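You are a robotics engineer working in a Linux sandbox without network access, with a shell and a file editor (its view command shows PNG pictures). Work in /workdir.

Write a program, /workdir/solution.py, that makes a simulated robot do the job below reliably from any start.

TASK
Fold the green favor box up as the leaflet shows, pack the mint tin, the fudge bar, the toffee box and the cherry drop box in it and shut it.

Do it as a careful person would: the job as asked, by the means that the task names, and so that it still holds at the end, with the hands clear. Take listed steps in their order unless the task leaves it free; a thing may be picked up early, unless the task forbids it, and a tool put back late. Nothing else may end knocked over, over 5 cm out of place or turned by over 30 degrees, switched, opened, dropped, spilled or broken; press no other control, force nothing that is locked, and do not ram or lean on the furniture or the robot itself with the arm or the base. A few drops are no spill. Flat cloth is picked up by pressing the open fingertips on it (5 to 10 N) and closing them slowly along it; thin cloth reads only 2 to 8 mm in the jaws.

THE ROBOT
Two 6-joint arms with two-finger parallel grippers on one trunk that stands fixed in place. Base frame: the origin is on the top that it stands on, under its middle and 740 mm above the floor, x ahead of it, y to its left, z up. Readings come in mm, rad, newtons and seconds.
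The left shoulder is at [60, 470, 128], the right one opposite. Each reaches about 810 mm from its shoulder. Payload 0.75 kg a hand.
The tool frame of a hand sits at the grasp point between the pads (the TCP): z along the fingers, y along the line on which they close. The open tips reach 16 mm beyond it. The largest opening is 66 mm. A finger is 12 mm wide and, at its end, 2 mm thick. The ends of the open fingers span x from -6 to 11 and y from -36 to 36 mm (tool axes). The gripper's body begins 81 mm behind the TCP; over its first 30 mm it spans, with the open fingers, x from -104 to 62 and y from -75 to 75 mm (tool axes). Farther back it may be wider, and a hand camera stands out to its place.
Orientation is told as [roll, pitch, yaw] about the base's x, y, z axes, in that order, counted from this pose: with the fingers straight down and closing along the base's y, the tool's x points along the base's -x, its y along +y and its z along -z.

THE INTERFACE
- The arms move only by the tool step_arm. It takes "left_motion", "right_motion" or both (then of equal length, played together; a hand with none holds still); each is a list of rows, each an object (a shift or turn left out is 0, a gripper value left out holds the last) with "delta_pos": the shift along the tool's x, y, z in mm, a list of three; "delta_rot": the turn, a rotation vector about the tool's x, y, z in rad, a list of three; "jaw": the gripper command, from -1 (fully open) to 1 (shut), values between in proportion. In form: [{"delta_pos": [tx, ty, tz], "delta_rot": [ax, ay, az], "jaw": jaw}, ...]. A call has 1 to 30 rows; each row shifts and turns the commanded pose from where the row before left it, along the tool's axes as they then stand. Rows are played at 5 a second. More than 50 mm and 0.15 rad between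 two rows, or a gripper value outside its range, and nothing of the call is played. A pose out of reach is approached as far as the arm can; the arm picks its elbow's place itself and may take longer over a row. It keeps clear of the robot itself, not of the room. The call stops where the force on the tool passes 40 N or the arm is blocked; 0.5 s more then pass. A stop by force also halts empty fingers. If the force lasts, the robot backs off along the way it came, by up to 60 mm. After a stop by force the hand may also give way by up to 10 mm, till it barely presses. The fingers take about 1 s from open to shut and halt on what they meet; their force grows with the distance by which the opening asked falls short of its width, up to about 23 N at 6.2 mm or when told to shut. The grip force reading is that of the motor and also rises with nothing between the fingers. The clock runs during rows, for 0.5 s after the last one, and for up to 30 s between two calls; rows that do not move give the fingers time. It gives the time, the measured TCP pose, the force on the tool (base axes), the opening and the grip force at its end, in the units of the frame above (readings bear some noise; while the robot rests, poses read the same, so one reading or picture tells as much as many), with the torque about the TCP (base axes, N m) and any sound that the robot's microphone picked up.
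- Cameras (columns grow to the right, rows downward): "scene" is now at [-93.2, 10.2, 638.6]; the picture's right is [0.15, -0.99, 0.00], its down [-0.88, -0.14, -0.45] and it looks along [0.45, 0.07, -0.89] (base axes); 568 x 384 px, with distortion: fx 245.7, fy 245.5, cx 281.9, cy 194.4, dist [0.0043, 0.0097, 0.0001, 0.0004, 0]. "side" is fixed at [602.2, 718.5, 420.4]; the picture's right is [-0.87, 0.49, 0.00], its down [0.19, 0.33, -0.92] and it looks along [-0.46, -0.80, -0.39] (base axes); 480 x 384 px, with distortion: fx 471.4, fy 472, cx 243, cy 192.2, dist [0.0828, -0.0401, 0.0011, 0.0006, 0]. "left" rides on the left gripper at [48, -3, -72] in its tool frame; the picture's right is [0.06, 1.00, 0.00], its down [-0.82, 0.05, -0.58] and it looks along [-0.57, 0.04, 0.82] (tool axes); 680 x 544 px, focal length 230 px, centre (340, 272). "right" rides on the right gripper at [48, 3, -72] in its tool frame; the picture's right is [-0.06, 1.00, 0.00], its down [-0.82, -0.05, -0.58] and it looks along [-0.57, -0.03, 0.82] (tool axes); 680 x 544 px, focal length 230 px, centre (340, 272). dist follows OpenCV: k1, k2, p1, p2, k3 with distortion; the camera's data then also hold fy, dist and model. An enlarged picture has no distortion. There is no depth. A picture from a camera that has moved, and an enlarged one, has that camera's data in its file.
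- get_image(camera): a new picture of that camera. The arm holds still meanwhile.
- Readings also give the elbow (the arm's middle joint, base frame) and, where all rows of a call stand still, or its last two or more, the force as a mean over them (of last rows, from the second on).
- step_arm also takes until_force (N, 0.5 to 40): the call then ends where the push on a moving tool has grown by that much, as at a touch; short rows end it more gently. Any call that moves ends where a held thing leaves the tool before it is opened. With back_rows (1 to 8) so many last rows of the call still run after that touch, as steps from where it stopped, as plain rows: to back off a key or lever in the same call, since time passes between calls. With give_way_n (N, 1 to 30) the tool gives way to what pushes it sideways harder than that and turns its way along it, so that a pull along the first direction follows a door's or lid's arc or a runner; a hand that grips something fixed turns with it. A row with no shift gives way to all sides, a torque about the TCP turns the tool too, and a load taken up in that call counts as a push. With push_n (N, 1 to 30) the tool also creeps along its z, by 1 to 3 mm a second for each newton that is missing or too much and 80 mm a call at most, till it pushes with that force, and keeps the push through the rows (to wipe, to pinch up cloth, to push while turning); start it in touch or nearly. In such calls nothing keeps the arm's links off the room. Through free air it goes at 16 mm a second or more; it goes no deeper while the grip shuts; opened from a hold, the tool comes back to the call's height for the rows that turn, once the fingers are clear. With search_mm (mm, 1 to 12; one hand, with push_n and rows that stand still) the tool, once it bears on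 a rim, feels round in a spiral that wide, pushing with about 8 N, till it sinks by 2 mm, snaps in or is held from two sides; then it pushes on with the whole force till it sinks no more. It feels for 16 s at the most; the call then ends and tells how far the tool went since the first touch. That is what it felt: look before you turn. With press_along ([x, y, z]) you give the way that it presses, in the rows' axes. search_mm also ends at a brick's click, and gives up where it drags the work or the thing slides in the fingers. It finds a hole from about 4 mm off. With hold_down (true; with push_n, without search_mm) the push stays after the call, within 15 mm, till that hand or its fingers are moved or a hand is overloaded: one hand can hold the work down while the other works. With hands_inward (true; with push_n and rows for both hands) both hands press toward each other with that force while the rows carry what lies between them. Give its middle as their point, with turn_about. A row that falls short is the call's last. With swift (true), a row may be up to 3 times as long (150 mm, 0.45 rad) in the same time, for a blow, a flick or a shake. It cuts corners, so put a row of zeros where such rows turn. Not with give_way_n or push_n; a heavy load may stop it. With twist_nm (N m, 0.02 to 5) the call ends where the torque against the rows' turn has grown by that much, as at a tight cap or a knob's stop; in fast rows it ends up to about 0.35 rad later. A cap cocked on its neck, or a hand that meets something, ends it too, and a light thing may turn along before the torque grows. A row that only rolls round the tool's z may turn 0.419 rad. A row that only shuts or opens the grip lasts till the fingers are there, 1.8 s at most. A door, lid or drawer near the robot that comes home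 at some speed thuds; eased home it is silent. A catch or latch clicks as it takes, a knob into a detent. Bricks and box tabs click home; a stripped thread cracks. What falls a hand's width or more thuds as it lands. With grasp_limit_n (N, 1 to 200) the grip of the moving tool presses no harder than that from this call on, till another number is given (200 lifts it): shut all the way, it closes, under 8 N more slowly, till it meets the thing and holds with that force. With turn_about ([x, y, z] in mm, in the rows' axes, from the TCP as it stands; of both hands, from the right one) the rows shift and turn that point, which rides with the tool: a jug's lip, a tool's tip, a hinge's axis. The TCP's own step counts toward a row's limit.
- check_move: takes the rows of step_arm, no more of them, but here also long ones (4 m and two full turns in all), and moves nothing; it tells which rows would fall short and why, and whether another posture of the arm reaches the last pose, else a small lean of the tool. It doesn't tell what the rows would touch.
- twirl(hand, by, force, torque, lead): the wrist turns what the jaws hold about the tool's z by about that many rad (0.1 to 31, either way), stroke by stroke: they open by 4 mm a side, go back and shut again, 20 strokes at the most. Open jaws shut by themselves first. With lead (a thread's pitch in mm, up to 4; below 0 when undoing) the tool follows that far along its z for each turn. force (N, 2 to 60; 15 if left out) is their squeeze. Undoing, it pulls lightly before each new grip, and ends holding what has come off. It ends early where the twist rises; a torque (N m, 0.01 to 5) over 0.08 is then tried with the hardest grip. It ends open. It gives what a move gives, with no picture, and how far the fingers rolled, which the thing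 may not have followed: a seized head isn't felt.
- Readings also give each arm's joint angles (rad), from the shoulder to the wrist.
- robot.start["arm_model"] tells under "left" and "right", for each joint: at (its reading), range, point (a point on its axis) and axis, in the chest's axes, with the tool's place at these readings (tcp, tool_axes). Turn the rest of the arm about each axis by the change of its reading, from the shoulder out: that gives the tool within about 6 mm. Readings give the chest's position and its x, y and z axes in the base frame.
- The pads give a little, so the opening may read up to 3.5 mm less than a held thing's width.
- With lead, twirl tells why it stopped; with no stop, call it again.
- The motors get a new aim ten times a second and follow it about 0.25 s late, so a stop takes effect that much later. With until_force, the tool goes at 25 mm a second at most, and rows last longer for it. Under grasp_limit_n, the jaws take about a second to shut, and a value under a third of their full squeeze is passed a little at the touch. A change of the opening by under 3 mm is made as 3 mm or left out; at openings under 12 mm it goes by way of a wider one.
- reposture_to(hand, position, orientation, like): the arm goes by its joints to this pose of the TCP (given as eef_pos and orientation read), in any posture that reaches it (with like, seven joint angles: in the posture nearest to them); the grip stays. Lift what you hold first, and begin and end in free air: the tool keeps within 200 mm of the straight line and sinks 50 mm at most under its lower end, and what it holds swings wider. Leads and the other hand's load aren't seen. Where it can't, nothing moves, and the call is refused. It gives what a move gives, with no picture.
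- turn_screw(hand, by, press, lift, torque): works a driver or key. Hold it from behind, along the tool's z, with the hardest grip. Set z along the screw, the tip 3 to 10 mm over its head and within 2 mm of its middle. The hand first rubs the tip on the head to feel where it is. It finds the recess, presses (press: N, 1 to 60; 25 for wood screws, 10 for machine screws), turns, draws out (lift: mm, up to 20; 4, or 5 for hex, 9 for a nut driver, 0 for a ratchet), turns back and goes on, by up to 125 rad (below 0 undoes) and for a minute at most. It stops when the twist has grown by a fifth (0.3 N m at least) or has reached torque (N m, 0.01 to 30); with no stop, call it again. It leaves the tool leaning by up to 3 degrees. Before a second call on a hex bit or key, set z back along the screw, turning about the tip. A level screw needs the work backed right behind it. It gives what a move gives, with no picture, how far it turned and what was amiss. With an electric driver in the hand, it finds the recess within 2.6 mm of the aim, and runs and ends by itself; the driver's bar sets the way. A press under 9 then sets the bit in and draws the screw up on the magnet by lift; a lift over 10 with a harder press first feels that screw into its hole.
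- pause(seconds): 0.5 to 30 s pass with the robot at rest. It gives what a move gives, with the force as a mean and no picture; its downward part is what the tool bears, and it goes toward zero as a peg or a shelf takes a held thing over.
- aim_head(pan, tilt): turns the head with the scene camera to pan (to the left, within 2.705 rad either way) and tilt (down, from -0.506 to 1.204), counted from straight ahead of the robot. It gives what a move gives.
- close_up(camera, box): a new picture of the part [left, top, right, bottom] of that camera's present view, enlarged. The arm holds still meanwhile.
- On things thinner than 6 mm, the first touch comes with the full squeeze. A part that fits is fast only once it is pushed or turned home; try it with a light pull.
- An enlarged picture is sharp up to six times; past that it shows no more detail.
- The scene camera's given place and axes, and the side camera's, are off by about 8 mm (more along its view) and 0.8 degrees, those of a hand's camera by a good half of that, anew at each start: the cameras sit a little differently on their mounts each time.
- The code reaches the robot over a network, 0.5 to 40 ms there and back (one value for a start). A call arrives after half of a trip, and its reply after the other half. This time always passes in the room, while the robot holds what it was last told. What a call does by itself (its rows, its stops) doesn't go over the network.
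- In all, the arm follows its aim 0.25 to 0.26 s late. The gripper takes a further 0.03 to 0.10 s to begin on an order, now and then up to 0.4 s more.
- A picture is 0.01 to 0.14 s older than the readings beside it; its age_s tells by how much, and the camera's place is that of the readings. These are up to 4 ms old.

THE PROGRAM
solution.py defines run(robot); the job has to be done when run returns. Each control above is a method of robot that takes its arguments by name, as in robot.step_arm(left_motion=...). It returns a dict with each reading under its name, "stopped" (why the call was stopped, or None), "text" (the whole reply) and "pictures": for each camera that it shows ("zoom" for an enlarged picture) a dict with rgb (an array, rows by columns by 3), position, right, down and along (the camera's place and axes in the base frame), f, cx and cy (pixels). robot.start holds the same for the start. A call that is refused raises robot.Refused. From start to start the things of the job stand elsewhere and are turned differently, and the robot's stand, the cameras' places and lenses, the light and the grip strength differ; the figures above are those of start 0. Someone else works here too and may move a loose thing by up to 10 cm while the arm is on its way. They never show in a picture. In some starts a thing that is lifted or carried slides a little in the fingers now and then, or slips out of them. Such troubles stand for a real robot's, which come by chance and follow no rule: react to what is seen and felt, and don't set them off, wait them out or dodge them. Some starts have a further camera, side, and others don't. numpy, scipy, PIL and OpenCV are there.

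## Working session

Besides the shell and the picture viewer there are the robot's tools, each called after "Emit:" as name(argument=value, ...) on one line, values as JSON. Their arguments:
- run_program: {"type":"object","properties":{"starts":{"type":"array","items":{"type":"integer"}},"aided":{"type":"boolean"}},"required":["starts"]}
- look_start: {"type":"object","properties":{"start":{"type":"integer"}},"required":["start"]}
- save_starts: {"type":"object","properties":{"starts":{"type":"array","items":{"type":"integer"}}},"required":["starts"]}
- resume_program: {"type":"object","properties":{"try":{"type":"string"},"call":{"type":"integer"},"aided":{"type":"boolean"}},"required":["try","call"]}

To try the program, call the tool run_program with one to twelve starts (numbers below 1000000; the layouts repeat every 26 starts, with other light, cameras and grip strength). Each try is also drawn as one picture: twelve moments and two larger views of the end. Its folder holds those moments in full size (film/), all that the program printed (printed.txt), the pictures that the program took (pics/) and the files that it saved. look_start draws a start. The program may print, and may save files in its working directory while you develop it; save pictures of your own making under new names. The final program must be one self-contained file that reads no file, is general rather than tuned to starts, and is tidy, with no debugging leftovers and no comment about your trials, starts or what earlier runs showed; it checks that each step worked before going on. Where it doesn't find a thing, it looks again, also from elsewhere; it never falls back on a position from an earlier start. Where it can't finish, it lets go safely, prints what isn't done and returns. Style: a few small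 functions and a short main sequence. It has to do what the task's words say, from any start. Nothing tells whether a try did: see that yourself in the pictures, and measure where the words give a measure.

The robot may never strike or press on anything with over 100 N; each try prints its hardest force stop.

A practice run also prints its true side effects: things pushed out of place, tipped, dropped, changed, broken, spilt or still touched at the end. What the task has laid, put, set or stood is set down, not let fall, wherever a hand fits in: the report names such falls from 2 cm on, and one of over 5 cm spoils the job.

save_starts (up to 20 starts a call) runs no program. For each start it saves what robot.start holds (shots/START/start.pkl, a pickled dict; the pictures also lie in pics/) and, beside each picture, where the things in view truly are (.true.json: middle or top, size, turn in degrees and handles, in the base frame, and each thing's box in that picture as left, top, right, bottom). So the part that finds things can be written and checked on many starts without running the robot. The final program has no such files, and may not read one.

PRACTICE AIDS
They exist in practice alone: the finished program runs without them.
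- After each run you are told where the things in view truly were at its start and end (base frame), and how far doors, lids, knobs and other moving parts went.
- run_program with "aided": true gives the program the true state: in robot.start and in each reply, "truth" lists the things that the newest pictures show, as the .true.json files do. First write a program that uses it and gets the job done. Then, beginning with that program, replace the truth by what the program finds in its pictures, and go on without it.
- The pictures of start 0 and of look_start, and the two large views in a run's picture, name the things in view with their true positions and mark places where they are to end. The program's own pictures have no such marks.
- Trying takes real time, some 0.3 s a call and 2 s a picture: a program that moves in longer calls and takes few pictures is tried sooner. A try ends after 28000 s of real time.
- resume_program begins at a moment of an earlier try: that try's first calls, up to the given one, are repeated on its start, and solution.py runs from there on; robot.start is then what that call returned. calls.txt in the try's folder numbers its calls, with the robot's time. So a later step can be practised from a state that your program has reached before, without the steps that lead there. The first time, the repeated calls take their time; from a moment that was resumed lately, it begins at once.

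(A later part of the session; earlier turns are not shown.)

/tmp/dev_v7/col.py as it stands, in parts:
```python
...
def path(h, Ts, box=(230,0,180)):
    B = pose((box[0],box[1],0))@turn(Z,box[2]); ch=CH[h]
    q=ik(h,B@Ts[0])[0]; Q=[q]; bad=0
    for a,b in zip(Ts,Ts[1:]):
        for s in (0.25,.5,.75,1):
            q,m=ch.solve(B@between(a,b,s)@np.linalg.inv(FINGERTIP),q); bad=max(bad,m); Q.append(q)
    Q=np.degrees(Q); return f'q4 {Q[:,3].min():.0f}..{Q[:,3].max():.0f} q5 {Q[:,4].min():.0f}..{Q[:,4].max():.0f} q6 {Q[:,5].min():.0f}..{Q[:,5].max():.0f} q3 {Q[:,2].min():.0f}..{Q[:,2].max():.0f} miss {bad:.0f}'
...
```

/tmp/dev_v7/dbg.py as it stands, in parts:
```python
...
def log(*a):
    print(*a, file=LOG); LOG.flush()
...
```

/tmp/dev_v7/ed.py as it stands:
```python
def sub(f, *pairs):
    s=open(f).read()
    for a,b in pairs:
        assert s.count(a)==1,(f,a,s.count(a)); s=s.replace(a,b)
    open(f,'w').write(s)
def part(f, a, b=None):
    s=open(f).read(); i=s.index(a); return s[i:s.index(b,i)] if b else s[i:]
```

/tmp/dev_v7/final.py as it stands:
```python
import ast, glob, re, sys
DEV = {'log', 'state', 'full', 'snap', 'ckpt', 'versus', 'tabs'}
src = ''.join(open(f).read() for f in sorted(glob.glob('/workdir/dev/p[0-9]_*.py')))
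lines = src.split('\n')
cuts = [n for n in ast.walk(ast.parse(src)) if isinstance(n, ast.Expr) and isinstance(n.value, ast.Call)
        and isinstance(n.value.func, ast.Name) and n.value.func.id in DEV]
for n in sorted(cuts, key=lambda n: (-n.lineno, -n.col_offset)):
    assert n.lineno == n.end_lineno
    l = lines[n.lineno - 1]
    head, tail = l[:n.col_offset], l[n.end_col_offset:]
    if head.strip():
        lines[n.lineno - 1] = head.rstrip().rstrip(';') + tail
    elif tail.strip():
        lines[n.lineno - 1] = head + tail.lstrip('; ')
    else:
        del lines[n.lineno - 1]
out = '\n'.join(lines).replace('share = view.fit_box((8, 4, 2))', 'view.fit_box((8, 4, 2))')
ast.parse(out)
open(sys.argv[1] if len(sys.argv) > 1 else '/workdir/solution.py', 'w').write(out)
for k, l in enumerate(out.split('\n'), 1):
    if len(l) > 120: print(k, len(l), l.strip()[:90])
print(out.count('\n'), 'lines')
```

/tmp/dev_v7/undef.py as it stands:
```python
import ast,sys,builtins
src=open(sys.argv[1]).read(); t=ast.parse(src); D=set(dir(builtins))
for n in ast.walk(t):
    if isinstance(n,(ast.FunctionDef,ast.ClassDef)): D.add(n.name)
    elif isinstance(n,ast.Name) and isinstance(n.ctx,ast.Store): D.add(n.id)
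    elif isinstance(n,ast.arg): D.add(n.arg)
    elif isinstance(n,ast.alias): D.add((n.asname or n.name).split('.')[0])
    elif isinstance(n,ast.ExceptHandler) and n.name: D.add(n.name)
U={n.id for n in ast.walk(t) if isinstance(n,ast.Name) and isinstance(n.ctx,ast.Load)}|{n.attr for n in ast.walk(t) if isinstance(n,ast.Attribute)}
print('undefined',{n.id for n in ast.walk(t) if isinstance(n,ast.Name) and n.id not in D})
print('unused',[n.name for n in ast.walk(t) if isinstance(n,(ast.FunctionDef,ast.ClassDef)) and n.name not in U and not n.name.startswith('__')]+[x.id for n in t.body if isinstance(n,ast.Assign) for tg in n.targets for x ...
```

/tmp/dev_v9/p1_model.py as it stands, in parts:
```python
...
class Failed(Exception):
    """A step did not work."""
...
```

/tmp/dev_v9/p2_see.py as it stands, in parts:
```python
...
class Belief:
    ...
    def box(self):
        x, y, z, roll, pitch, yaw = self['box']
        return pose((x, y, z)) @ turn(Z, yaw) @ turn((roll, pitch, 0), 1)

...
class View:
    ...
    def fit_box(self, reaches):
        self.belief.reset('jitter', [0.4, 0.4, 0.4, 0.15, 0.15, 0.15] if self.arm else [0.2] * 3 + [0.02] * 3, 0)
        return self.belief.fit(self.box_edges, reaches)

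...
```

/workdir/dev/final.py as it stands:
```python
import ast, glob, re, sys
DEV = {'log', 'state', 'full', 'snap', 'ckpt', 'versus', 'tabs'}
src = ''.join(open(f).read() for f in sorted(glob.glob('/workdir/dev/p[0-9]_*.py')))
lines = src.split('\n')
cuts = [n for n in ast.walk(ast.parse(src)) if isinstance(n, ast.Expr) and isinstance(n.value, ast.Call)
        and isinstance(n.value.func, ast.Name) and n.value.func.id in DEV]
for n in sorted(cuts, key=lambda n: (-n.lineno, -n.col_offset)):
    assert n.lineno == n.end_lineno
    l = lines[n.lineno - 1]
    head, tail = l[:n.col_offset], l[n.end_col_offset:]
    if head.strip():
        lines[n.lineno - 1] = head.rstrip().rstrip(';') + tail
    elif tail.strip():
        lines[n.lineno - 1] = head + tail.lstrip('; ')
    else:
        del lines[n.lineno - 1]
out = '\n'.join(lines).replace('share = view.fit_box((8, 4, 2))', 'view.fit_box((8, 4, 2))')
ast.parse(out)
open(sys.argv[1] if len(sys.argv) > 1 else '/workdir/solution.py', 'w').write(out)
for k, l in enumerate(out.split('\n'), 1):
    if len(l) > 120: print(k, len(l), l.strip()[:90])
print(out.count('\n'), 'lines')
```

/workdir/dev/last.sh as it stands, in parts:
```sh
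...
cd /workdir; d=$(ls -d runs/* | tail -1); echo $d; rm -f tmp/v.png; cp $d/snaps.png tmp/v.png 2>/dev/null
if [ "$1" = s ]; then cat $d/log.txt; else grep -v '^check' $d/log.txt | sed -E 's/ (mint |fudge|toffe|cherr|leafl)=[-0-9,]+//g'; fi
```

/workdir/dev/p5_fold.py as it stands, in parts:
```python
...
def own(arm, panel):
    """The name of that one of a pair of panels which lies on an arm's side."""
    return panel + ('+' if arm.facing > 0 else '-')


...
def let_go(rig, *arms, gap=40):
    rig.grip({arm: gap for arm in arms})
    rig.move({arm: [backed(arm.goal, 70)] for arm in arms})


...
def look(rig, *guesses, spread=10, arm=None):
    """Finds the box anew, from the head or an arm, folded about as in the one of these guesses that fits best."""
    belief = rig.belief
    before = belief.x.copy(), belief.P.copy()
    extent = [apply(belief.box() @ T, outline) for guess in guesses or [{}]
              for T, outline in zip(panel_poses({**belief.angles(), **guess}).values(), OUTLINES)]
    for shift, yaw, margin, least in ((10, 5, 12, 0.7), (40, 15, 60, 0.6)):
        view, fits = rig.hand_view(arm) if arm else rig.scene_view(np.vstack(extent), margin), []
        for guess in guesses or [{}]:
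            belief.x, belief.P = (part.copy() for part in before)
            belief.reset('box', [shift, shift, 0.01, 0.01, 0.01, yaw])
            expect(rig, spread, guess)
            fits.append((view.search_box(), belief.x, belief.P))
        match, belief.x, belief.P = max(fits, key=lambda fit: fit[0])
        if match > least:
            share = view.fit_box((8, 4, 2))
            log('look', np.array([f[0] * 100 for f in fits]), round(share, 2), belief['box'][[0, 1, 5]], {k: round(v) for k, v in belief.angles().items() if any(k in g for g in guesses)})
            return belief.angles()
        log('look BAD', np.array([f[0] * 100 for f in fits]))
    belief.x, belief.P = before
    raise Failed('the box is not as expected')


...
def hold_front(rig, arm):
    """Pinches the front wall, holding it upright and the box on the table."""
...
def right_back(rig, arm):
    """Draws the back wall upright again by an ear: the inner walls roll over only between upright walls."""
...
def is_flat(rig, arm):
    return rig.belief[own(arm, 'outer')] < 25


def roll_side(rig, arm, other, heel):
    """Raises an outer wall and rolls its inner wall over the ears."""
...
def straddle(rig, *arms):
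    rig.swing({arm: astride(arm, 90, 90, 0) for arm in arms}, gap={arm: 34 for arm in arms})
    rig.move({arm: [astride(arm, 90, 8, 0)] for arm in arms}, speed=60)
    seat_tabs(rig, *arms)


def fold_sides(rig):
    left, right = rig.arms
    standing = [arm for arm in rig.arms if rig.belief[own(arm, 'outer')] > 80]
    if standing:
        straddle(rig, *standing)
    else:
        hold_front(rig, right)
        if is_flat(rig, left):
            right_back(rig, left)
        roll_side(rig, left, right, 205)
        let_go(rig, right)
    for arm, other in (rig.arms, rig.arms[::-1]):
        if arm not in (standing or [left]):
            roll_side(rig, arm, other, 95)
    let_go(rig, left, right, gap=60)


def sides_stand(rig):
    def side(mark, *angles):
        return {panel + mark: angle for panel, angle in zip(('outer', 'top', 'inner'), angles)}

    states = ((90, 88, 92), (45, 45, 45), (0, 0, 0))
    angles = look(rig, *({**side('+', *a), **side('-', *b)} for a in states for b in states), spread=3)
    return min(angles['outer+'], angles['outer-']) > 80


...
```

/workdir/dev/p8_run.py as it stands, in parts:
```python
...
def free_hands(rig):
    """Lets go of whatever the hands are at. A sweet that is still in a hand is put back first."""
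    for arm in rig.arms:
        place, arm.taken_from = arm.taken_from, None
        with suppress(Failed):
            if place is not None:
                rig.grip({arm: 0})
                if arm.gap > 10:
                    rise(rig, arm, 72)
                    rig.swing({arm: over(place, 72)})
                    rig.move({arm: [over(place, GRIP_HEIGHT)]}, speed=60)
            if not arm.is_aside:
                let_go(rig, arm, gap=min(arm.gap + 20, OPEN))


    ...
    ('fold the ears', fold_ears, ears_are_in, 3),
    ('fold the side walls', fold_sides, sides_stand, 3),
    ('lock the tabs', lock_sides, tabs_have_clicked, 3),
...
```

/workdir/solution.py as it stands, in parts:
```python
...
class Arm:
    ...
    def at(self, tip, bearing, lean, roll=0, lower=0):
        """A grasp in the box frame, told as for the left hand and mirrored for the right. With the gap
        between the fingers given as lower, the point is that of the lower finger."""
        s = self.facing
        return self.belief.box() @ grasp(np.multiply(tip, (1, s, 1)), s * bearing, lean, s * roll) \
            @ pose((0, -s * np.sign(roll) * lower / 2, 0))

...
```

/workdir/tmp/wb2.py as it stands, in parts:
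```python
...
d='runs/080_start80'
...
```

```bash
cd /workdir; for s in 1003 1002 1001; do echo == $s; grep -E "^   tab |SOUND" runs/104_start$s/log.txt | sed -E 's/ y8[0-9.]+ z[0-9.]+//g' | cut -c1-110 | tail -n +1 | head -24; done; grep -h "'back'" runs/104_*/log.txt | cut -c1-200 | grep "back ear" | grep lid
```

```text
== 1003
   tab grip 0   - 90.0 69.8 110.3 clicks 0 gaps [8.2, 1.8]
   tab lean -7  - 90.4 79.1 101.4 clicks 0 gaps [8.8, 1.8]
   tab grip 20  - 89.5 79.2 99.9 clicks 0 gaps [19.9, 1.8]
   tab lean 0   - 89.5 79.2 99.9 clicks 0 gaps [19.9, 1.8]
   tab grip 0   - 89.6 79.9 100.6 clicks 0 gaps [8.2, 1.8]
  SOUND ['heard: click, click']
   tab lean -7  - 90.4 83.6 96.9 clicks 2 gaps [8.7, 1.8]
   tab grip 20  - 89.5 83.4 95.7 clicks 2 gaps [19.6, 1.8]
   tab lean 0   - 89.5 83.4 95.7 clicks 2 gaps [19.6, 1.8]
   tab          - 89.6 83.7 96.8 clicks 2 gaps [8.2, 1.8]
   tab grip 0   + 89.9 72.0 108.2 - 90.0 84.9 95.7 clicks 2 gaps [8.1, 8.4]
   tab lean -7  + 90.4 78.2 102.3 - 90.4 85.4 95.2 clicks 2 gaps [8.2, 8.5]
   tab grip 20  + 89.6 78.3 100.8 - 89.7 84.9 95.7 clicks 2 gaps [8.2, 19.6]
   tab lean 0   + 89.6 78.5 100.5 - 89.6 84.7 95.8 clicks 2 gaps [8.2, 19.6]
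   tab grip 0   + 89.6 79.8 100.7 - 89.7 84.7 95.9 clicks 2 gaps [8.1, 8.2]
  SOUND ['heard: click, click']
   tab lean -7  + 90.4 82.7 97.9 - 90.4 85.2 95.4 clicks 4 gaps [8.2, 8.5]
   tab grip 20  + 89.5 82.7 96.5 - 89.9 84.9 95.7 clicks 4 gaps [8.1, 19.6]
   tab lean 0   + 89.5 82.7 96.5 - 89.7 84.8 95.8 clicks 4 gaps [8.2, 19.6]
   tab          + 89.6 83.0 97.5 - 89.7 84.7 95.8 clicks 4 gaps [8.1, 8.2]
   tab lifted   + 89.5 89.7 89.5 - 89.5 90.6 88.7 clicks 4 gaps [43.9, 43.6]
== 1002
   tab grip 0   - 90.0 70.0 110.1 clicks 0 gaps [8.2, 2.0]
   tab lean -7  - 90.4 77.6 102.8 clicks 0 gaps [8.6, 2.0]
   tab grip 20  - 89.6 77.9 101.2 clicks 0 gaps [19.9, 2.0]
   tab lean 0   - 89.6 78.2 100.9 clicks 0 gaps [19.9, 2.0]
   tab grip 0   - 89.6 78.9 101.6 clicks 0 gaps [8.2, 2.0]
  SOUND ['heard: click, click']
   tab lean -7  - 90.4 82.5 98.0 clicks 2 gaps [8.6, 2.0]
   tab grip 20  - 89.5 82.5 96.6 clicks 2 gaps [19.5, 2.0]
   tab lean 0   - 89.5 82.5 96.6 clicks 2 gaps [19.5, 2.0]
   tab          - 89.6 82.9 97.6 clicks 2 gaps [8.2, 2.0]
   tab grip 0   - 89.7 83.3 97.2 clicks 2 gaps [8.2, 50.3]
   tab lean -7  - 90.4 85.5 95.1 clicks 2 gaps [8.6, 50.3]
   tab grip 20  - 89.5 85.2 94.0 clicks 2 gaps [19.5, 50.3]
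   tab lean 0   - 89.5 85.2 94.0 clicks 2 gaps [19.9, 50.3]
   tab grip 0   - 89.5 85.5 95.0 clicks 2 gaps [8.2, 50.3]
   tab lean -7  - 90.4 87.4 93.2 clicks 2 gaps [8.6, 50.3]
   tab grip 20  - 89.5 87.1 92.9 clicks 2 gaps [19.5, 50.3]
   tab lean 0   - 89.5 87.1 92.9 clicks 2 gaps [19.5, 50.3]
   tab          - 89.5 87.2 93.4 clicks 2 gaps [8.2, 50.3]
   tab grip 0   + 90.0 69.9 110.2 - 89.8 86.8 93.8 clicks 2 gaps [8.2, 8.6]
   tab lean -7  + 90.4 78.0 102.4 - 90.4 87.5 93.1 clicks 2 gaps [8.2, 9.0]
   tab grip 20  + 89.6 78.4 100.7 - 89.5 87.4 93.1 clicks 2 gaps [8.2, 19.9]
   tab lean 0   + 89.6 78.7 100.3 - 89.5 87.4 93.1 clicks 2 gaps [8.2, 19.9]
   tab grip 0   + 89.6 79.9 100.6 - 89.6 87.4 93.2 clicks 2 gaps [8.2, 8.2]
== 1001
   tab grip 0   + 89.9 70.8 109.3 clicks 0 gaps [1.9, 8.2]
  SOUND ['heard: click, click']
   tab lean -7  + 90.4 79.5 101.0 clicks 2 gaps [1.9, 8.8]
   tab grip 20  + 89.5 79.5 99.6 clicks 2 gaps [1.9, 19.9]
   tab lean 0   + 89.5 79.5 99.6 clicks 2 gaps [1.9, 19.9]
   tab grip 0   + 89.7 79.8 100.6 clicks 2 gaps [1.9, 8.4]
   tab lean -7  + 90.5 84.2 96.4 clicks 2 gaps [1.9, 8.8]
   tab grip 20  + 89.5 83.9 95.3 clicks 2 gaps [1.9, 19.9]
   tab lean 0   + 89.5 83.9 95.3 clicks 2 gaps [1.9, 19.9]
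   tab          + 89.6 84.1 96.4 clicks 2 gaps [1.9, 8.4]
   tab grip 0   + 89.6 85.0 95.5 clicks 2 gaps [49.6, 8.2]
   tab lean -7  + 90.4 88.2 92.4 clicks 2 gaps [49.6, 8.6]
   tab grip 20  + 89.5 87.1 92.1 clicks 2 gaps [49.6, 19.7]
   tab lean 0   + 89.5 87.1 92.1 clicks 2 gaps [49.6, 19.7]
   tab grip 0   + 89.6 87.3 93.3 clicks 2 gaps [49.6, 8.4]
   tab lean -7  + 90.4 90.6 90.0 clicks 2 gaps [49.6, 8.6]
   tab grip 20  + 89.5 89.2 90.0 clicks 2 gaps [49.6, 19.7]
   tab lean 0   + 89.5 89.2 90.0 clicks 2 gaps [49.6, 19.7]
   tab          + 89.5 89.2 91.4 clicks 2 gaps [49.6, 8.4]
   tab grip 0   + 89.7 89.3 91.3 - 90.0 70.2 109.8 clicks 2 gaps [8.6, 8.4]
   tab lean -7  + 90.4 89.7 90.9 - 90.5 72.9 107.3 clicks 2 gaps [8.8, 8.4]
   tab grip 20  + 89.5 89.6 90.9 - 89.7 75.3 103.7 clicks 2 gaps [19.7, 8.4]
   tab lean 0   + 89.5 89.4 91.2 - 89.6 76.3 102.7 clicks 2 gaps [19.7, 8.4]
   tab grip 0   + 89.6 89.4 91.2 - 89.8 77.7 102.7 clicks 2 gaps [8.4, 8.4]
look [97.8 94.9 91.9] 0.7 [ 314.6   -0.4 -180.4] {'back': 90, 'lid': -42, 'back ear+': -43, 'back ear-': -44}
   ALL {'front': 87, 'front ear': 90, 'back': 83, 'lid': -45, 'back ear+': 88, 'back ear-': 89}
   ALL {'front': 88, 'front ear': 90, 'back': 90, 'lid': -45, 'back ear+': 90, 'back ear-': 89, 'outer-': 89, 'inner+': 89, 'top+': 92, 'outer+': 89, 'inner-': 90, 'top-': 91}
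look [97.1 94.3 91.1] 0.69 [ 263.5    2.5 -181. ] {'back': 89, 'lid': -41, 'back ear+': -39, 'back ear-': -39}
   ALL {'front': 85, 'front ear': 90, 'back': 83, 'lid': -42, 'back ear+': 88, 'back ear-': 89}
   ALL {'front': 87, 'front ear': 90, 'back': 87, 'lid': -42, 'back ear+': 90, 'back ear-': 89, 'outer+': 89, 'inner-': 88, 'top-': 92, 'outer-': 90, 'inner+': 88, 'top+': 91}
look [96.  93.1 90.3] 0.74 [ 261.9    1.1 -181.6] {'back': 89, 'lid': -41, 'back ear+': -40, 'back ear-': -40}
   ALL {'front': 86, 'front ear': 91, 'back': 83, 'back ear+': 88, 'lid': -45, 'back ear-': 88}
   ALL {'front': 87, 'front ear': 90, 'back': 89, 'back ear+': 90, 'lid': -45, 'back ear-': 90, 'outer+': 89, 'inner-': 89, 'top-': 91, 'outer-': 89, 'inner+': 90, 'top+': 90}
look [97.7 95.3 91.4] 0.67 [ 259.7   -2.3 -181.5] {'back': 89, 'lid': -40, 'back ear+': -38, 'back ear-': -38}
   ALL {'front': 85, 'front ear': 91, 'back': 83, 'back ear+': 90, 'lid': -43, 'back ear-': 88}
look [97.7 95.7 91.5] 0.71 [ 273.7   -2.8 -182.3] {'back': 90, 'lid': -40, 'back ear+': -41, 'back ear-': -41}
   ALL {'front': 85, 'front ear': 91, 'back': 83, 'back ear+': 88, 'lid': -43, 'back ear-': 90}
look [95.6 92.9 89.9] 0.8 [ 260.3    1.1 -180.6] {'back': 88, 'lid': -40, 'back ear+': -38, 'back ear-': -38}
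   ALL {'front': 86, 'front ear': 90, 'back': 82, 'lid': -44, 'back ear+': 89, 'back ear-': 88}
look [97.5 95.  91.7] 0.65 [ 270.7    1.  -181.4] {'back': 89, 'lid': -40, 'back ear+': -38, 'back ear-': -39}
   ALL {'front': 85, 'front ear': 91, 'back': 82, 'back ear+': 88, 'lid': -44, 'back ear-': 89}
   ALL {'front': 88, 'front ear': 91, 'back': 89, 'back ear+': 90, 'lid': -44, 'back ear-': 89, 'outer-': 90, 'inner+': 89, 'top+': 91, 'outer+': 89, 'inner-': 89, 'top-': 92}
look [97.  94.3 90.9] 0.6 [ 225.7    2.9 -181.3] {'back': 89, 'lid': -42, 'back ear+': -41, 'back ear-': -41}
   ALL {'front': 86, 'front ear': 92, 'back': 84, 'back ear+': 87, 'lid': -45, 'back ear-': 88}
```

```bash
cd /workdir; python3 - <<'E'
import glob,re,numpy as np
rows=[]
for f in glob.glob('runs/*/log.txt'):
    n=int(f.split('/')[1][:3])
    if n<70: continue
    for l in open(f):
        m=re.match(r'look \[([^\]]*)\] ([0-9.]+) (.*)',l)
        if m: rows.append((float(m[2]),max(map(float,m[1].split())),f.split('/')[1],m[3][:110]))
rows.sort(); print(len(rows))
for r in rows[:25]: print(r)
print(np.percentile([r[0] for r in rows],[2,5,25,50]))
E
grep -n "look(" dev/p[4-8]*.py | grep -v "^dev/p5"; grep -n "def fit_box" -A28 dev/p2_see.py
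```

```text
710
(0.01, 73.7, '104_start721208', "[ 286.4 -190.2 -222. ] {'outer+': 45, 'top+': 45, 'inner+': 45, 'outer-': 45, 'top-': 45, 'inner-': 45}")
(0.02, 76.8, '104_start1004', "[ 285.1 -189.1 -221.7] {'outer+': 45, 'top+': 45, 'inner+': 45, 'outer-': 46, 'top-': 45, 'inner-': 45}")
(0.04, 77.7, '104_start1006', "[ 277.2 -179.4 -222. ] {'outer+': 45, 'top+': 45, 'inner+': 45, 'outer-': 45, 'top-': 45, 'inner-': 45}")
(0.05, 77.7, '104_start1010', "[ 269.  -172.3 -226.4] {'outer+': 45, 'top+': 45, 'inner+': 45, 'outer-': 46, 'top-': 45, 'inner-': 45}")
(0.09, 68.6, '104_start1006', "[ 149.6 -317.1 -151.4] {'outer+': -1, 'top+': 0, 'inner+': 0, 'outer-': 90, 'top-': 88, 'inner-': 92}")
(0.09, 75.3, '104_start1004', "[ 188.9 -322.5 -185.8] {'outer+': 90, 'top+': 88, 'inner+': 92, 'outer-': 90, 'top-': 88, 'inner-': 92}")
(0.13, 65.9, '104_start1006', "[ 153.3 -317.3 -150.5] {'outer+': 45, 'top+': 45, 'inner+': 45, 'outer-': 90, 'top-': 88, 'inner-': 92}")
(0.18, 69.3, '104_start1010', "[ 130.9  -41.2 -312.8] {'outer+': 90, 'top+': 88, 'inner+': 92, 'outer-': 45, 'top-': 45, 'inner-': 45}")
(0.19, 88.8, '096_start559238', "[ 237.2    0.  -185. ] {'lid': 90, 'tuck': 88, 'wing+': 88, 'wing-': 88}")
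(0.27, 87.1, '085_start1029', "[ 228.1    6.7 -181.5] {'lid': -43}")
(0.28, 93.0, '084_start1033', "[ 242.3    2.7 -183.2] {'lid': 93, 'tuck': 68, 'wing+': 88, 'wing-': 88}")
(0.28, 96.1, '085_start1029', "[ 227.     5.5 -181.5] {'lid': -44}")
(0.31, 89.2, '102_start621022', '[ 234.5    1.8 -182.4] {}')
(0.32, 90.6, '101_start27317', '[ 234.8   -0.2 -180.4] {}')
(0.32, 94.6, '085_start1029', '[ 265.4    1.2 -179.8] {}')
(0.33, 93.9, '085_start1029', "[ 234.3    6.5 -181.5] {'lid': 93, 'tuck': 66, 'wing+': 88, 'wing-': 88}")
(0.34, 81.0, '085_start1029', "[ 230.6    5.2 -180.4] {'lid': -40}")
(0.34, 95.8, '096_start559238', "[ 235.5    0.1 -187.2] {'lid': 75, 'tuck': 105, 'wing+': 88, 'wing-': 88}")
(0.35, 83.5, '096_start559238', "[ 241.3    1.2 -185.1] {'lid': 52, 'tuck': 55, 'wing+': 78, 'wing-': 79}")
(0.36, 92.4, '085_start1029', "[ 227.3    6.2 -181.3] {'lid': -39}")
(0.36, 92.9, '085_start1005', "[ 236.5   -3.4 -184. ] {'lid': 92, 'tuck': 88, 'wing+': 88, 'wing-': 88}")
(0.36, 92.9, '085_start800001', "[ 234.2   -3.4 -179.2] {'lid': -46}")
(0.36, 94.6, '095_start559238', "[ 238.5    1.9 -184.8] {'lid': 82, 'tuck': 88, 'wing+': 88, 'wing-': 88}")
(0.37, 88.7, '085_start1013', '[ 235.3    4.  -179.8] {}')
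(0.37, 94.4, '095_start559238', "[ 237.5    2.1 -185.3] {'lid': 81, 'tuck': 88, 'wing+': 88, 'wing-': 88}")
[0.3218 0.4    0.5325 0.63  ]
dev/p6_pack.py:305:    look(rig, {'lid': rig.belief['lid'][0]}, spread=4)
dev/p7_lid.py:148:    if look(rig, *lowered, flaps(0, 55, 55), flaps(-40, 55, 55), flaps(-40, 0, 0))['lid'] > 40:
dev/p7_lid.py:150:        look(rig, *lowered, spread=6, arm=rig.left)
271:    def fit_box(self, reaches):
272-        self.belief.reset('jitter', [0.4, 0.4, 0.4, 0.15, 0.15, 0.15] if self.arm else [0.2] * 3 + [0.02] * 3, 0)
273-        return self.belief.fit(self.box_edges, reaches)
274-
275-    def on_plane(self, pixels, height):
276-        camera, picture = self.camera(), self.picture
277-        rays = np.c_[(pixels - picture.centre) / picture.focal, np.ones(len(pixels))] @ camera[:3, :3].T
278-        return camera[:3, 3] + rays * ((height - camera[2, 3]) / rays[:, 2])[:, None]
279-
280-    def from_above(self, image, frame, size, step):
281-        """The image laid onto the plane z = 0 of a frame: rows run along its x, columns along its y."""
282-        x, y = np.meshgrid(*(np.arange(-s, s + step / 2, step) for s in size), indexing='ij')
283-        pixels = self.picture.project(self.camera(), apply(frame, np.stack([x, y, 0 * x], -1))).astype(np.float32)
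284-        return cv2.remap(image, pixels[..., 0], pixels[..., 1], cv2.INTER_LINEAR)
285-
286-
287-def find_blank(view):
288-    """Where the flat blank lies (x, y, yaw), from its green shape, and how well that matches."""
289-    table = view.from_above(np.float32(view.picture.card), pose((200, 0, CARD)), (520, 580), 4)
290-    best = (0, None)
291-    for yaw in np.arange(-70, 71, 2):
292-        turned = cv2.getRotationMatrix2D((280, 240), -yaw, 0.25) + ((0, 0, -208), (0, 0, -168))
293-        shape = cv2.warpAffine(np.float32(PANEL_MAP >= 0), turned, (145, 145)).T
294-        _, score, _, (column, row) = cv2.minMaxLoc(cv2.matchTemplate(table, shape, cv2.TM_CCOEFF_NORMED))
295-        if score > best[0]:
296-            best = (score, (4 * (row + 72) - 320, 4 * (column + 72) - 580, yaw))
297-    return best
298-
299-
```

```bash
cd /workdir; python3 - <<'E'
import sys; sys.path.insert(0,'dev')
from ed import sub, part
f='dev/p5_fold.py'
old=part(f,"def fold_sides(","def sides_stand(")
sub(f,(old,'''def fold_sides(rig):
    """Rolls up the sides that are not standing. A wall whose tabs have not caught springs open and jams in
    the fingers, so each hand leaves its wall while the other still holds the box."""
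    left, right = rig.arms
    holder, arm = (right, left) if rig.belief[own(right, 'outer')] > 80 else (left, right)
    if rig.belief[own(holder, 'outer')] > 80:
        straddle(rig, holder)
    else:
        hold_front(rig, right)
        if is_flat(rig, left):
            right_back(rig, left)
        roll_side(rig, left, right, 205)
        if not rig.clicks:
            let_go(rig, left, gap=60)
            raise Failed('the tabs did not click')
        let_go(rig, right)
    roll_side(rig, arm, holder, 95)
    let_go(rig, arm, gap=60)
    let_go(rig, holder)


'''),
("""        if match > least:
            share = view.fit_box((8, 4, 2))
            log('look', np.array([f[0] * 100 for f in fits]), round(share, 2), ""","""        if match > least and view.fit_box((8, 4, 2)) > 0.15:
            log('look', np.array([f[0] * 100 for f in fits]), """))
f='dev/p8_run.py'
sub(f,('''    """Lets go of whatever the hands are at. A sweet that is still in a hand is put back first."""
    for arm in rig.arms:
''','''    """Lets go of whatever the hands are at, of the tighter hold last. A sweet in a hand is put back first."""
    for arm in sorted(rig.arms, key=lambda arm: -arm.gap):
'''),("fold_sides, sides_stand, 3)","fold_sides, sides_stand, 4)"))
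E
grep -n "def fit(" -A32 dev/p1_model.py dev/p2_see.py | cut -c1-170; python3 dev/final.py; python3 dev/undef.py solution.py; diff /tmp/final_v9.py solution.py; cp solution.py /tmp/final_v10.py
python3 - <<'E'
import os,re,random
used={int(re.search(r'start(\d+)',d)[1]) for d in os.listdir('/workdir/runs') if 'start' in d}|{int(d) for d in os.listdir('/workdir/shots') if d.isdigit()}
random.seed(77123)
lay=list(range(26)); random.shuffle(lay)
out=[]
for l in lay:
    while True:
        n=random.randrange(3000,38000)*26+l
        if n not in used and n<1000000: break
    out.append(n)
print(out[:12],out[12:24],out[24:])
E
```

```text
dev/p2_see.py:145:    def fit(self, measure, reaches):
dev/p2_see.py-146-        """Updates the state from edges sought over ever shorter reaches (pixels); gives the share that fit.
dev/p2_see.py-147-        measure(reach) gives each edge's offset, its derivatives, and the number of edges sought."""
dev/p2_see.py-148-        start, knowledge = self.x.copy(), np.linalg.inv(self.P)
dev/p2_see.py-149-        for reach in reaches:
dev/p2_see.py-150-            offset, slopes, sought = measure(reach)
dev/p2_see.py-151-            step, trust = np.zeros_like(self.x), np.ones(len(offset))
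dev/p2_see.py-152-            for _ in range(6):
dev/p2_see.py-153-                weighted = slopes.T * trust / max(1.5, reach / 2) ** 2
dev/p2_see.py-154-                total = knowledge + weighted @ slopes
dev/p2_see.py-155-                step = np.linalg.solve(total, weighted @ offset - knowledge @ (self.x - start))
dev/p2_see.py-156-                trust = 1 / (1 + ((offset - slopes @ step) / max(0.8, reach / 4)) ** 2) ** 2
dev/p2_see.py-157-            self.x += step
dev/p2_see.py-158-        self.P = np.linalg.inv(total)
dev/p2_see.py-159-        return (np.abs(offset - slopes @ step) < 1.2).sum() / max(sought, 1)
dev/p2_see.py-160-
dev/p2_see.py-161-
dev/p2_see.py-162-class View:
dev/p2_see.py-163-    """A picture, and where its camera truly was as far as the belief knows."""
dev/p2_see.py-164-
dev/p2_see.py-165-    def __init__(self, belief, picture, arm=None):
dev/p2_see.py-166-        self.belief, self.picture, self.arm = belief, picture, arm
dev/p2_see.py-167-        self.keys = ['scene', 'jitter']
dev/p2_see.py-168-        if arm:
dev/p2_see.py-169-            self.q, self.gap = arm.q.copy(), arm.gap
dev/p2_see.py-170-            self.keys = [arm.hand + part for part in (' joints', ' base', ' tip', ' camera')] + ['jitter']
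dev/p2_see.py-171-
dev/p2_see.py-172-    def mount(self):
dev/p2_see.py-173-        return self.arm.mount @ nudge(self.belief[self.arm.hand + ' camera'])
dev/p2_see.py-174-
dev/p2_see.py-175-    def camera(self):
dev/p2_see.py-176-        if self.arm:
dev/p2_see.py-177-            camera = self.belief.fingertip(self.arm.hand, self.q) @ self.mount()
1724 lines
undefined set()
unused ['run']
813a814,815
> # The back wall springs back to upright from this angle.
> CREASE = 154
887,888c889
<         if match > least:
<             view.fit_box((8, 4, 2))
---
>         if match > least and view.fit_box((8, 4, 2)) > 0.15:
983c984,985
<     """Folds the back wall up, and past upright, by a wing of the overhanging lid."""
---
>     """Folds the back wall up, and past upright, by a wing of the overhanging lid. A wall that stands
>     already but leans is folded farther."""
990a993,995
>     stands = rig.belief['back'][0] > 60
>     back, lid = (rig.belief['back'][0], rig.belief['lid'][0]) if stands else (0, 0)
>     deepest = CREASE + (4 if stands else 0)
992c997,998
<     rig.swing({left: raised(hold, 75), right: raised(wing(0, 0, 50), 130)}, gap={left: OPEN, right: OPEN})
---
>     above = raised(wing(back, lid, 50), 30 if stands else 130)
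>     rig.swing({left: raised(hold, 75), right: above}, gap=rig.both(OPEN))
994c1000
<     rig.move({right: [wing(0, -4, 50), wing(0, -4)]}, speed=80)
---
>     rig.move({right: [wing(back, lid - 4, 50), wing(back, lid - 4)]}, speed=80)
997,998c1003,1005
<     rig.move({right: [wing(back, 0) for back in np.linspace(10, 80, 7)]}, speed=70, push={right: Z})
<     rig.move({right: [wing(95, -15), wing(110, -33)]}, speed=40, push={right: 3 * forward - 2 * Z})
---
>     if not stands:
>         rig.move({right: [wing(angle, 0) for angle in np.linspace(10, 80, 7)]}, speed=70, push={right: Z})
>         rig.move({right: [wing(95, -15), wing(110, -33)]}, speed=40, push={right: 3 * forward - 2 * Z})
1002c1009
<         rig.move({right: [wing(150, -68)]}, speed=20, push={right: -force * Z})
---
>         rig.move({right: [wing(deepest, 82 - deepest)]}, speed=20, push={right: -force * Z})
1011a1019
>     """Whether the back wall is upright. If it leaned, its ears would stand too high for the side walls."""
1014c1022
<     return look(rig, *guesses)['back'] > 75
---
>     return look(rig, *guesses)['back'] > 86.5
1096,1098c1104,1106
< def roll_side(rig, arm, other, heel):
<     """Raises an outer wall and rolls its inner wall over the ears. The other hand holds the box, and tilts
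<     it about its far end, the heel, to let a finger under the card."""
---
> def raise_side(rig, arm, other, heel):
>     """Raises a flat side. The other hand holds the box, and tilts it about its far end, the heel, to let
>     a finger under the card."""
1110c1118,1137
<     way = (103, 48, 48), (98, 38, 45), (97, 36, 28), (97, 33, 10)
---
>     rig.move({arm: [astride(arm, 103, 48, 48, 48)]}, speed=60)
> 
> 
> def catch_side(rig, arm):
>     """Raises a side that has sprung half open again, with one finger behind it and one above it."""
>     rig.swing({arm: astride(arm, 175, 70, 48, 48)}, gap={arm: 48})
>     rig.move({arm: [astride(arm, 160, 25, 48, 48), astride(arm, 112, 32, 48, 48)]}, speed=60)
> 
> 
> def is_flat(rig, arm):
>     return rig.belief[own(arm, 'outer')] < 25
> 
> 
> def roll_side(rig, arm, other, heel):
>     """Raises an outer wall and rolls its inner wall over the ears."""
>     if is_flat(rig, arm):
>         raise_side(rig, arm, other, heel)
>     else:
>         catch_side(rig, arm)
>     way = (98, 38, 45), (97, 36, 28), (97, 33, 10)
1118c1145,1149
<     """Squeezes rolled walls and leans inward, so that the inner fingertips drive the tabs into their slots."""
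---
>     """Squeezes rolled walls and leans inward, so that the inner fingertips drive the tabs into their slots.
>     The hands come upright with a loose grip, which leaves the tabs where they are, and then hold on."""
>     for gap, lean in ((0, -7), (20, 0)) * 2:
>         rig.grip({arm: gap for arm in arms})
>         rig.move({arm: [astride(arm, 90, 8, lean)] for arm in arms}, speed=8)
1120d1150
<     rig.move({arm: [astride(arm, 90, 8, lean) for lean in (-7, 0)] for arm in arms}, speed=8)
1129a1160,1161
>     """Rolls up the sides that are not standing. A wall whose tabs have not caught springs open and jams in
>     the fingers, so each hand leaves its wall while the other still holds the box."""
1131,1132c1163,1165
<     if rig.belief[own(left, 'outer')] > 80:
<         straddle(rig, left)
---
>     holder, arm = (right, left) if rig.belief[own(right, 'outer')] > 80 else (left, right)
>     if rig.belief[own(holder, 'outer')] > 80:
>         straddle(rig, holder)
1135c1168,1169
<         right_back(rig, left)
---
>         if is_flat(rig, left):
>             right_back(rig, left)
1136a1171,1173
>         if not rig.clicks:
>             let_go(rig, left, gap=60)
>             raise Failed('the tabs did not click')
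1138,1140c1175,1177
<     if rig.belief[own(right, 'outer')] < 80:
<         roll_side(rig, right, left, 95)
<     let_go(rig, left, right, gap=30)
---
>     roll_side(rig, arm, holder, 95)
>     let_go(rig, arm, gap=60)
>     let_go(rig, holder)
1634,1635c1671,1672
<     """Lets go of whatever the hands are at. A sweet that is still in a hand is put back first."""
<     for arm in rig.arms:
---
>     """Lets go of whatever the hands are at, of the tighter hold last. A sweet in a hand is put back first."""
>     for arm in sorted(rig.arms, key=lambda arm: -arm.gap):
1667c1704
<     ('fold the back wall', raise_back, back_stands, 3),
---
>     ('fold the back wall', raise_back, back_stands, 4),
1669c1706
<     ('fold the side walls', fold_sides, sides_stand, 3),
---
>     ('fold the side walls', fold_sides, sides_stand, 4),
[344466, 304153, 589368, 490661, 461502, 556331, 133355, 694796, 448196, 574659, 718995, 839499] [322185, 621260, 835478, 139801, 970538, 683286, 360823, 864799, 784304, 475180, 807349, 248329] [301690, 312360]
```

```bash
cd /workdir; sed -i 's/view.fit_box((8, 4, 2)) > 0.15/view.fit_box((8, 4, 2)) > 0.1/' dev/p5_fold.py; python3 dev/final.py; python3 dev/undef.py solution.py; cp solution.py /tmp/final_v10.py; mkdir -p /tmp/dev_v10; cp dev/p*.py /tmp/dev_v10/; grep -nE "\b(log|state|full|tabs|snap)\(" solution.py | grep -v "np.log\|def seat_tabs\|seat_tabs("
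```

```text
1724 lines
undefined set()
unused ['run']
134:PANEL_MAP = np.full((480, 560), -1, np.int32)
154:# Length, width and the range of hues, as an angle in the plane of log(red / green) and log(blue / green).
```

Emit:
run_program(starts=[344466,304153,589368,490661,461502,556331,133355,694796,448196,574659,718995,839499])

```text
start 344466: the program ran to its end; ended at 794 s after 546 calls; force stops 0; side effects: none; picture: runs/105_start344466/film.png
truly, at the start (base frame, mm): green favor box middle [190.0, 52.0, 2.0], turned 119.0 degrees; mint tin middle [116.0, -332.0, 9.0], turned -158.0 degrees; green favor box inside top [186.0, 50.0, 3.0], turned 119.0 degrees; fudge bar middle [81.0, -240.0, 9.0], turned 50.0 degrees; toffee box middle [259.0, 279.0, 9.0], turned 176.0 degrees; cherry drop box middle [133.0, 328.0, 9.0], turned 146.0 degrees; green favor box left inner wall middle [277.0, -104.0, 2.0], turned to 0.0 degrees (shut 90.0, open 0.0); green favor box left wall top middle [263.0, -79.0, 2.0], turned to 0.0 degrees (shut 90.0, open 0.0); green favor box left outer wall middle [248.0, -53.0, 2.0], turned to -0.0 degrees (shut 90.0, open 0.0); green favor box left front ear middle [314.0, -8.0, 2.0], turned to -0.0 degrees (shut 90.0, open 0.0); green favor box left back ear middle [176.0, -86.0, 2.0], turned to 0.0 degrees (shut 90.0, open 0.0); green favor box front wall middle [260.0, 91.0, 2.0], turned to 0.0 degrees (shut 90.0, open 0.0); green favor box right front ear middle [204.0, 190.0, 2.0], turned to -0.0 degrees (shut 90.0, open 0.0); green favor box left lid wing middle [99.0, -115.0, 2.0], turned to 0.0 degrees (shut 90.0, open 0.0); green favor box back wall middle [119.0, 13.0, 2.0], turned to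 -0.0 degrees (shut 90.0, open 0.0); green favor box lid middle [51.0, -26.0, 2.0], turned to -0.0 degrees (shut 90.0, open 0.0)
truly, at the end (base frame, mm): green favor box middle [236.0, 0.0, 2.0], turned -93.0 degrees; mint tin middle [265.0, -46.0, 12.0], turned -93.0 degrees; green favor box inside top [240.0, 0.0, 3.0], turned -93.0 degrees; fudge bar middle [273.0, 33.0, 12.0], turned 87.0 degrees; toffee box middle [229.0, 41.0, 12.0], turned -93.0 degrees; cherry drop box middle [222.0, -36.0, 12.0], turned 87.0 degrees; green favor box left wall top middle [241.0, 90.0, 54.0], turned to 91.5 degrees (shut 90.0, open 0.0); green favor box right wall top middle [230.0, -90.0, 55.0], turned to 90.7 degrees (shut 90.0, open 0.0); green favor box left outer wall middle [241.0, 93.0, 28.0], turned to 89.5 degrees (shut 90.0, open 0.0); green favor box left back ear middle [271.0, 88.0, 26.0], turned to 89.5 degrees (shut 90.0, open 0.0); green favor box right back ear middle [260.0, -92.0, 26.0], turned to 89.5 degrees (shut 90.0, open 0.0); green favor box right outer wall middle [230.0, -94.0, 28.0], turned to 89.5 degrees (shut 90.0, open 0.0); green favor box left inner wall middle [241.0, 86.0, 28.0], turned to 87.7 degrees (shut 90.0, open 0.0); green favor box left lid wing middle [240.0, 82.0, 34.0], turned to 88.7 degrees (shut 90.0, open 0.0); green favor box left front ear middle [210.0, 92.0, 27.0], turned to 89.5 degrees (shut 90.0, open 0.0); green favor box right inner wall middle [231.0, -86.0, 28.0], turned to 88.5 degrees (shut 90.0, open 0.0)
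truly, parts that move: green favor box left inner wall turns from 90 (shut) to 0 (open) degrees: 0 at the start, 0 to 100.4 on the way, 87.7 at the end; green favor box left wall top turns from 90 (shut) to 0 (open) degrees: 0 at the start, 0 to 98.6 on the way, 91.5 at the end; green favor box left outer wall turns from 90 (shut) to 0 (open) degrees: -0 at the start, -0 to 90.5 on the way, 89.5 at the end; green favor box left front ear turns from 90 (shut) to 0 (open) degrees: -0 at the start, -50.3 to 154.5 on the way, 89.5 at the end; green favor box left back ear turns from 90 (shut) to 0 (open) degrees: 0 at the start, -40.6 to 151.2 on the way, 89.5 at the end; green favor box front wall turns from 90 (shut) to 0 (open) degrees: 0 at the start, 0 to 152.5 on the way, 89.2 at the end; green favor box right front ear turns from 90 (shut) to 0 (open) degrees: -0 at the start, -50.3 to 154.3 on the way, 89.5 at the end; green favor box left lid wing turns from 90 (shut) to 0 (open) degrees: 0 at the start, 0 to 111.2 on the way, 88.7 at the end
Trouble: the mint tin is not where it was
Trouble: the mint tin had to be drawn clear first
Trouble: the cherry drop box had to be drawn clear first
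The box is folded, packed and shut.

start 304153: the program ran to its end; ended at 767 s after 503 calls; force stops 0; side effects: none; picture: runs/105_start304153/film.png
truly, at the start (base frame, mm): green favor box middle [274.0, 98.0, 2.0], turned 115.0 degrees; mint tin middle [182.0, -308.0, 9.0], turned 54.0 degrees; green favor box inside top [271.0, 96.0, 3.0], turned 115.0 degrees; fudge bar middle [301.0, -346.0, 9.0], turned -158.0 degrees; toffee box middle [295.0, 372.0, 9.0], turned -5.0 degrees; cherry drop box middle [77.0, 316.0, 9.0], turned 61.0 degrees; green favor box left inner wall middle [351.0, -64.0, 2.0], turned to 0.0 degrees (shut 90.0, open 0.0); green favor box left wall top middle [338.0, -37.0, 2.0], turned to 0.0 degrees (shut 90.0, open 0.0); green favor box left outer wall middle [326.0, -10.0, 2.0], turned to -0.0 degrees (shut 90.0, open 0.0); green favor box left back ear middle [251.0, -38.0, 2.0], turned to 0.0 degrees (shut 90.0, open 0.0); green favor box left front ear middle [394.0, 30.0, 2.0], turned to -0.0 degrees (shut 90.0, open 0.0); green favor box left lid wing middle [173.0, -62.0, 2.0], turned to 0.0 degrees (shut 90.0, open 0.0); green favor box front wall middle [347.0, 133.0, 2.0], turned to 0.0 degrees (shut 90.0, open 0.0); green favor box right front ear middle [297.0, 235.0, 2.0], turned to -0.0 degrees (shut 90.0, open 0.0); green favor box right outer wall middle [223.0, 207.0, 2.0], turned to -0.0 degrees (shut 90.0, open 0.0); green favor box right wall top middle [210.0, 234.0, 2.0], turned to 0.0 degrees (shut 90.0, open 0.0)
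truly, at the end (base frame, mm): green favor box middle [240.0, -4.0, 2.0], turned -95.0 degrees; mint tin middle [268.0, -50.0, 12.0], turned 85.0 degrees; green favor box inside top [244.0, -5.0, 3.0], turned -95.0 degrees; fudge bar middle [277.0, 32.0, 12.0], turned -95.0 degrees; toffee box middle [234.0, 40.0, 12.0], turned -94.0 degrees; cherry drop box middle [226.0, -40.0, 12.0], turned 86.0 degrees; green favor box right wall top middle [232.0, -94.0, 54.0], turned to 91.1 degrees (shut 90.0, open 0.0); green favor box left wall top middle [247.0, 85.0, 55.0], turned to 90.0 degrees (shut 90.0, open 0.0); green favor box right back ear middle [262.0, -97.0, 26.0], turned to 89.5 degrees (shut 90.0, open 0.0); green favor box right outer wall middle [232.0, -98.0, 28.0], turned to 89.5 degrees (shut 90.0, open 0.0); green favor box left outer wall middle [247.0, 89.0, 28.0], turned to 89.5 degrees (shut 90.0, open 0.0); green favor box left back ear middle [277.0, 83.0, 26.0], turned to 89.5 degrees (shut 90.0, open 0.0); green favor box right inner wall middle [233.0, -91.0, 28.0], turned to 88.2 degrees (shut 90.0, open 0.0); green favor box right lid wing middle [233.0, -87.0, 34.0], turned to 88.7 degrees (shut 90.0, open 0.0); green favor box left inner wall middle [247.0, 82.0, 29.0], turned to 89.2 degrees (shut 90.0, open 0.0); green favor box left lid wing middle [246.0, 78.0, 34.0], turned to 88.7 degrees (shut 90.0, open 0.0)
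truly, parts that move: green favor box left inner wall turns from 90 (shut) to 0 (open) degrees: 0 at the start, 0 to 109.8 on the way, 89.2 at the end; green favor box left wall top turns from 90 (shut) to 0 (open) degrees: 0 at the start, 0 to 98.3 on the way, 90 at the end; green favor box left outer wall turns from 90 (shut) to 0 (open) degrees: -0 at the start, -0.1 to 90.5 on the way, 89.5 at the end; green favor box left back ear turns from 90 (shut) to 0 (open) degrees: 0 at the start, -43.9 to 155.5 on the way, 89.5 at the end; green favor box left front ear turns from 90 (shut) to 0 (open) degrees: -0 at the start, -29.7 to 148.7 on the way, 89.5 at the end; green favor box left lid wing turns from 90 (shut) to 0 (open) degrees: 0 at the start, -0.7 to 110.3 on the way, 88.7 at the end; green favor box front wall turns from 90 (shut) to 0 (open) degrees: 0 at the start, 0 to 147.3 on the way, 89 at the end; green favor box right front ear turns from 90 (shut) to 0 (open) degrees: -0 at the start, -29.7 to 152.3 on the way, 89.5 at the end
Trouble: the cherry drop box had to be drawn clear first
The box is folded, packed and shut.

start 589368: the program ran to its end; ended at 812 s after 535 calls; force stops 0; side effects: none; picture: runs/105_start589368/film.png
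truly, at the start (base frame, mm): green favor box middle [226.0, 27.0, 2.0], turned 99.0 degrees; mint tin middle [181.0, -317.0, 9.0], turned -153.0 degrees; green favor box inside top [222.0, 26.0, 3.0], turned 99.0 degrees; fudge bar middle [175.0, -209.0, 9.0], turned -44.0 degrees; toffee box middle [221.0, 351.0, 9.0], turned 131.0 degrees; cherry drop box middle [89.0, 242.0, 9.0], turned -93.0 degrees; green favor box left front ear middle [322.0, -73.0, 2.0], turned to -0.0 degrees (shut 90.0, open 0.0); green favor box right front ear middle [286.0, 151.0, 2.0], turned to -0.0 degrees (shut 90.0, open 0.0); green favor box left outer wall middle [245.0, -92.0, 2.0], turned to -0.0 degrees (shut 90.0, open 0.0); green favor box left wall top middle [250.0, -121.0, 2.0], turned to 0.0 degrees (shut 90.0, open 0.0); green favor box left inner wall middle [254.0, -150.0, 2.0], turned to 0.0 degrees (shut 90.0, open 0.0); green favor box front wall middle [305.0, 40.0, 2.0], turned to 0.0 degrees (shut 90.0, open 0.0); green favor box right inner wall middle [197.0, 204.0, 2.0], turned to 0.0 degrees (shut 90.0, open 0.0); green favor box right wall top middle [202.0, 175.0, 2.0], turned to 0.0 degrees (shut 90.0, open 0.0); green favor box right outer wall middle [207.0, 145.0, 2.0], turned to -0.0 degrees (shut 90.0, open 0.0); green favor box left back ear middle [166.0, -98.0, 2.0], turned to 0.0 degrees (shut 90.0, open 0.0)
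truly, at the end (base frame, mm): green favor box middle [251.0, 2.0, 2.0], turned -94.0 degrees; mint tin middle [280.0, -43.0, 12.0], turned -93.0 degrees; green favor box inside top [255.0, 2.0, 3.0], turned -94.0 degrees; fudge bar middle [288.0, 37.0, 12.0], turned -94.0 degrees; toffee box middle [246.0, 45.0, 12.0], turned 86.0 degrees; cherry drop box middle [237.0, -35.0, 12.0], turned -94.0 degrees; green favor box left wall top middle [257.0, 92.0, 54.0], turned to 91.4 degrees (shut 90.0, open 0.0); green favor box right wall top middle [245.0, -88.0, 55.0], turned to 89.5 degrees (shut 90.0, open 0.0); green favor box left outer wall middle [257.0, 95.0, 28.0], turned to 89.5 degrees (shut 90.0, open 0.0); green favor box left back ear middle [287.0, 90.0, 26.0], turned to 89.5 degrees (shut 90.0, open 0.0); green favor box left inner wall middle [257.0, 88.0, 28.0], turned to 87.9 degrees (shut 90.0, open 0.0); green favor box left lid wing middle [257.0, 84.0, 33.0], turned to 88.8 degrees (shut 90.0, open 0.0); green favor box right back ear middle [275.0, -90.0, 26.0], turned to 89.5 degrees (shut 90.0, open 0.0); green favor box left front ear middle [226.0, 94.0, 27.0], turned to 89.5 degrees (shut 90.0, open 0.0); green favor box right outer wall middle [245.0, -91.0, 28.0], turned to 89.5 degrees (shut 90.0, open 0.0); green favor box right inner wall middle [246.0, -84.0, 29.0], turned to 89.8 degrees (shut 90.0, open 0.0)
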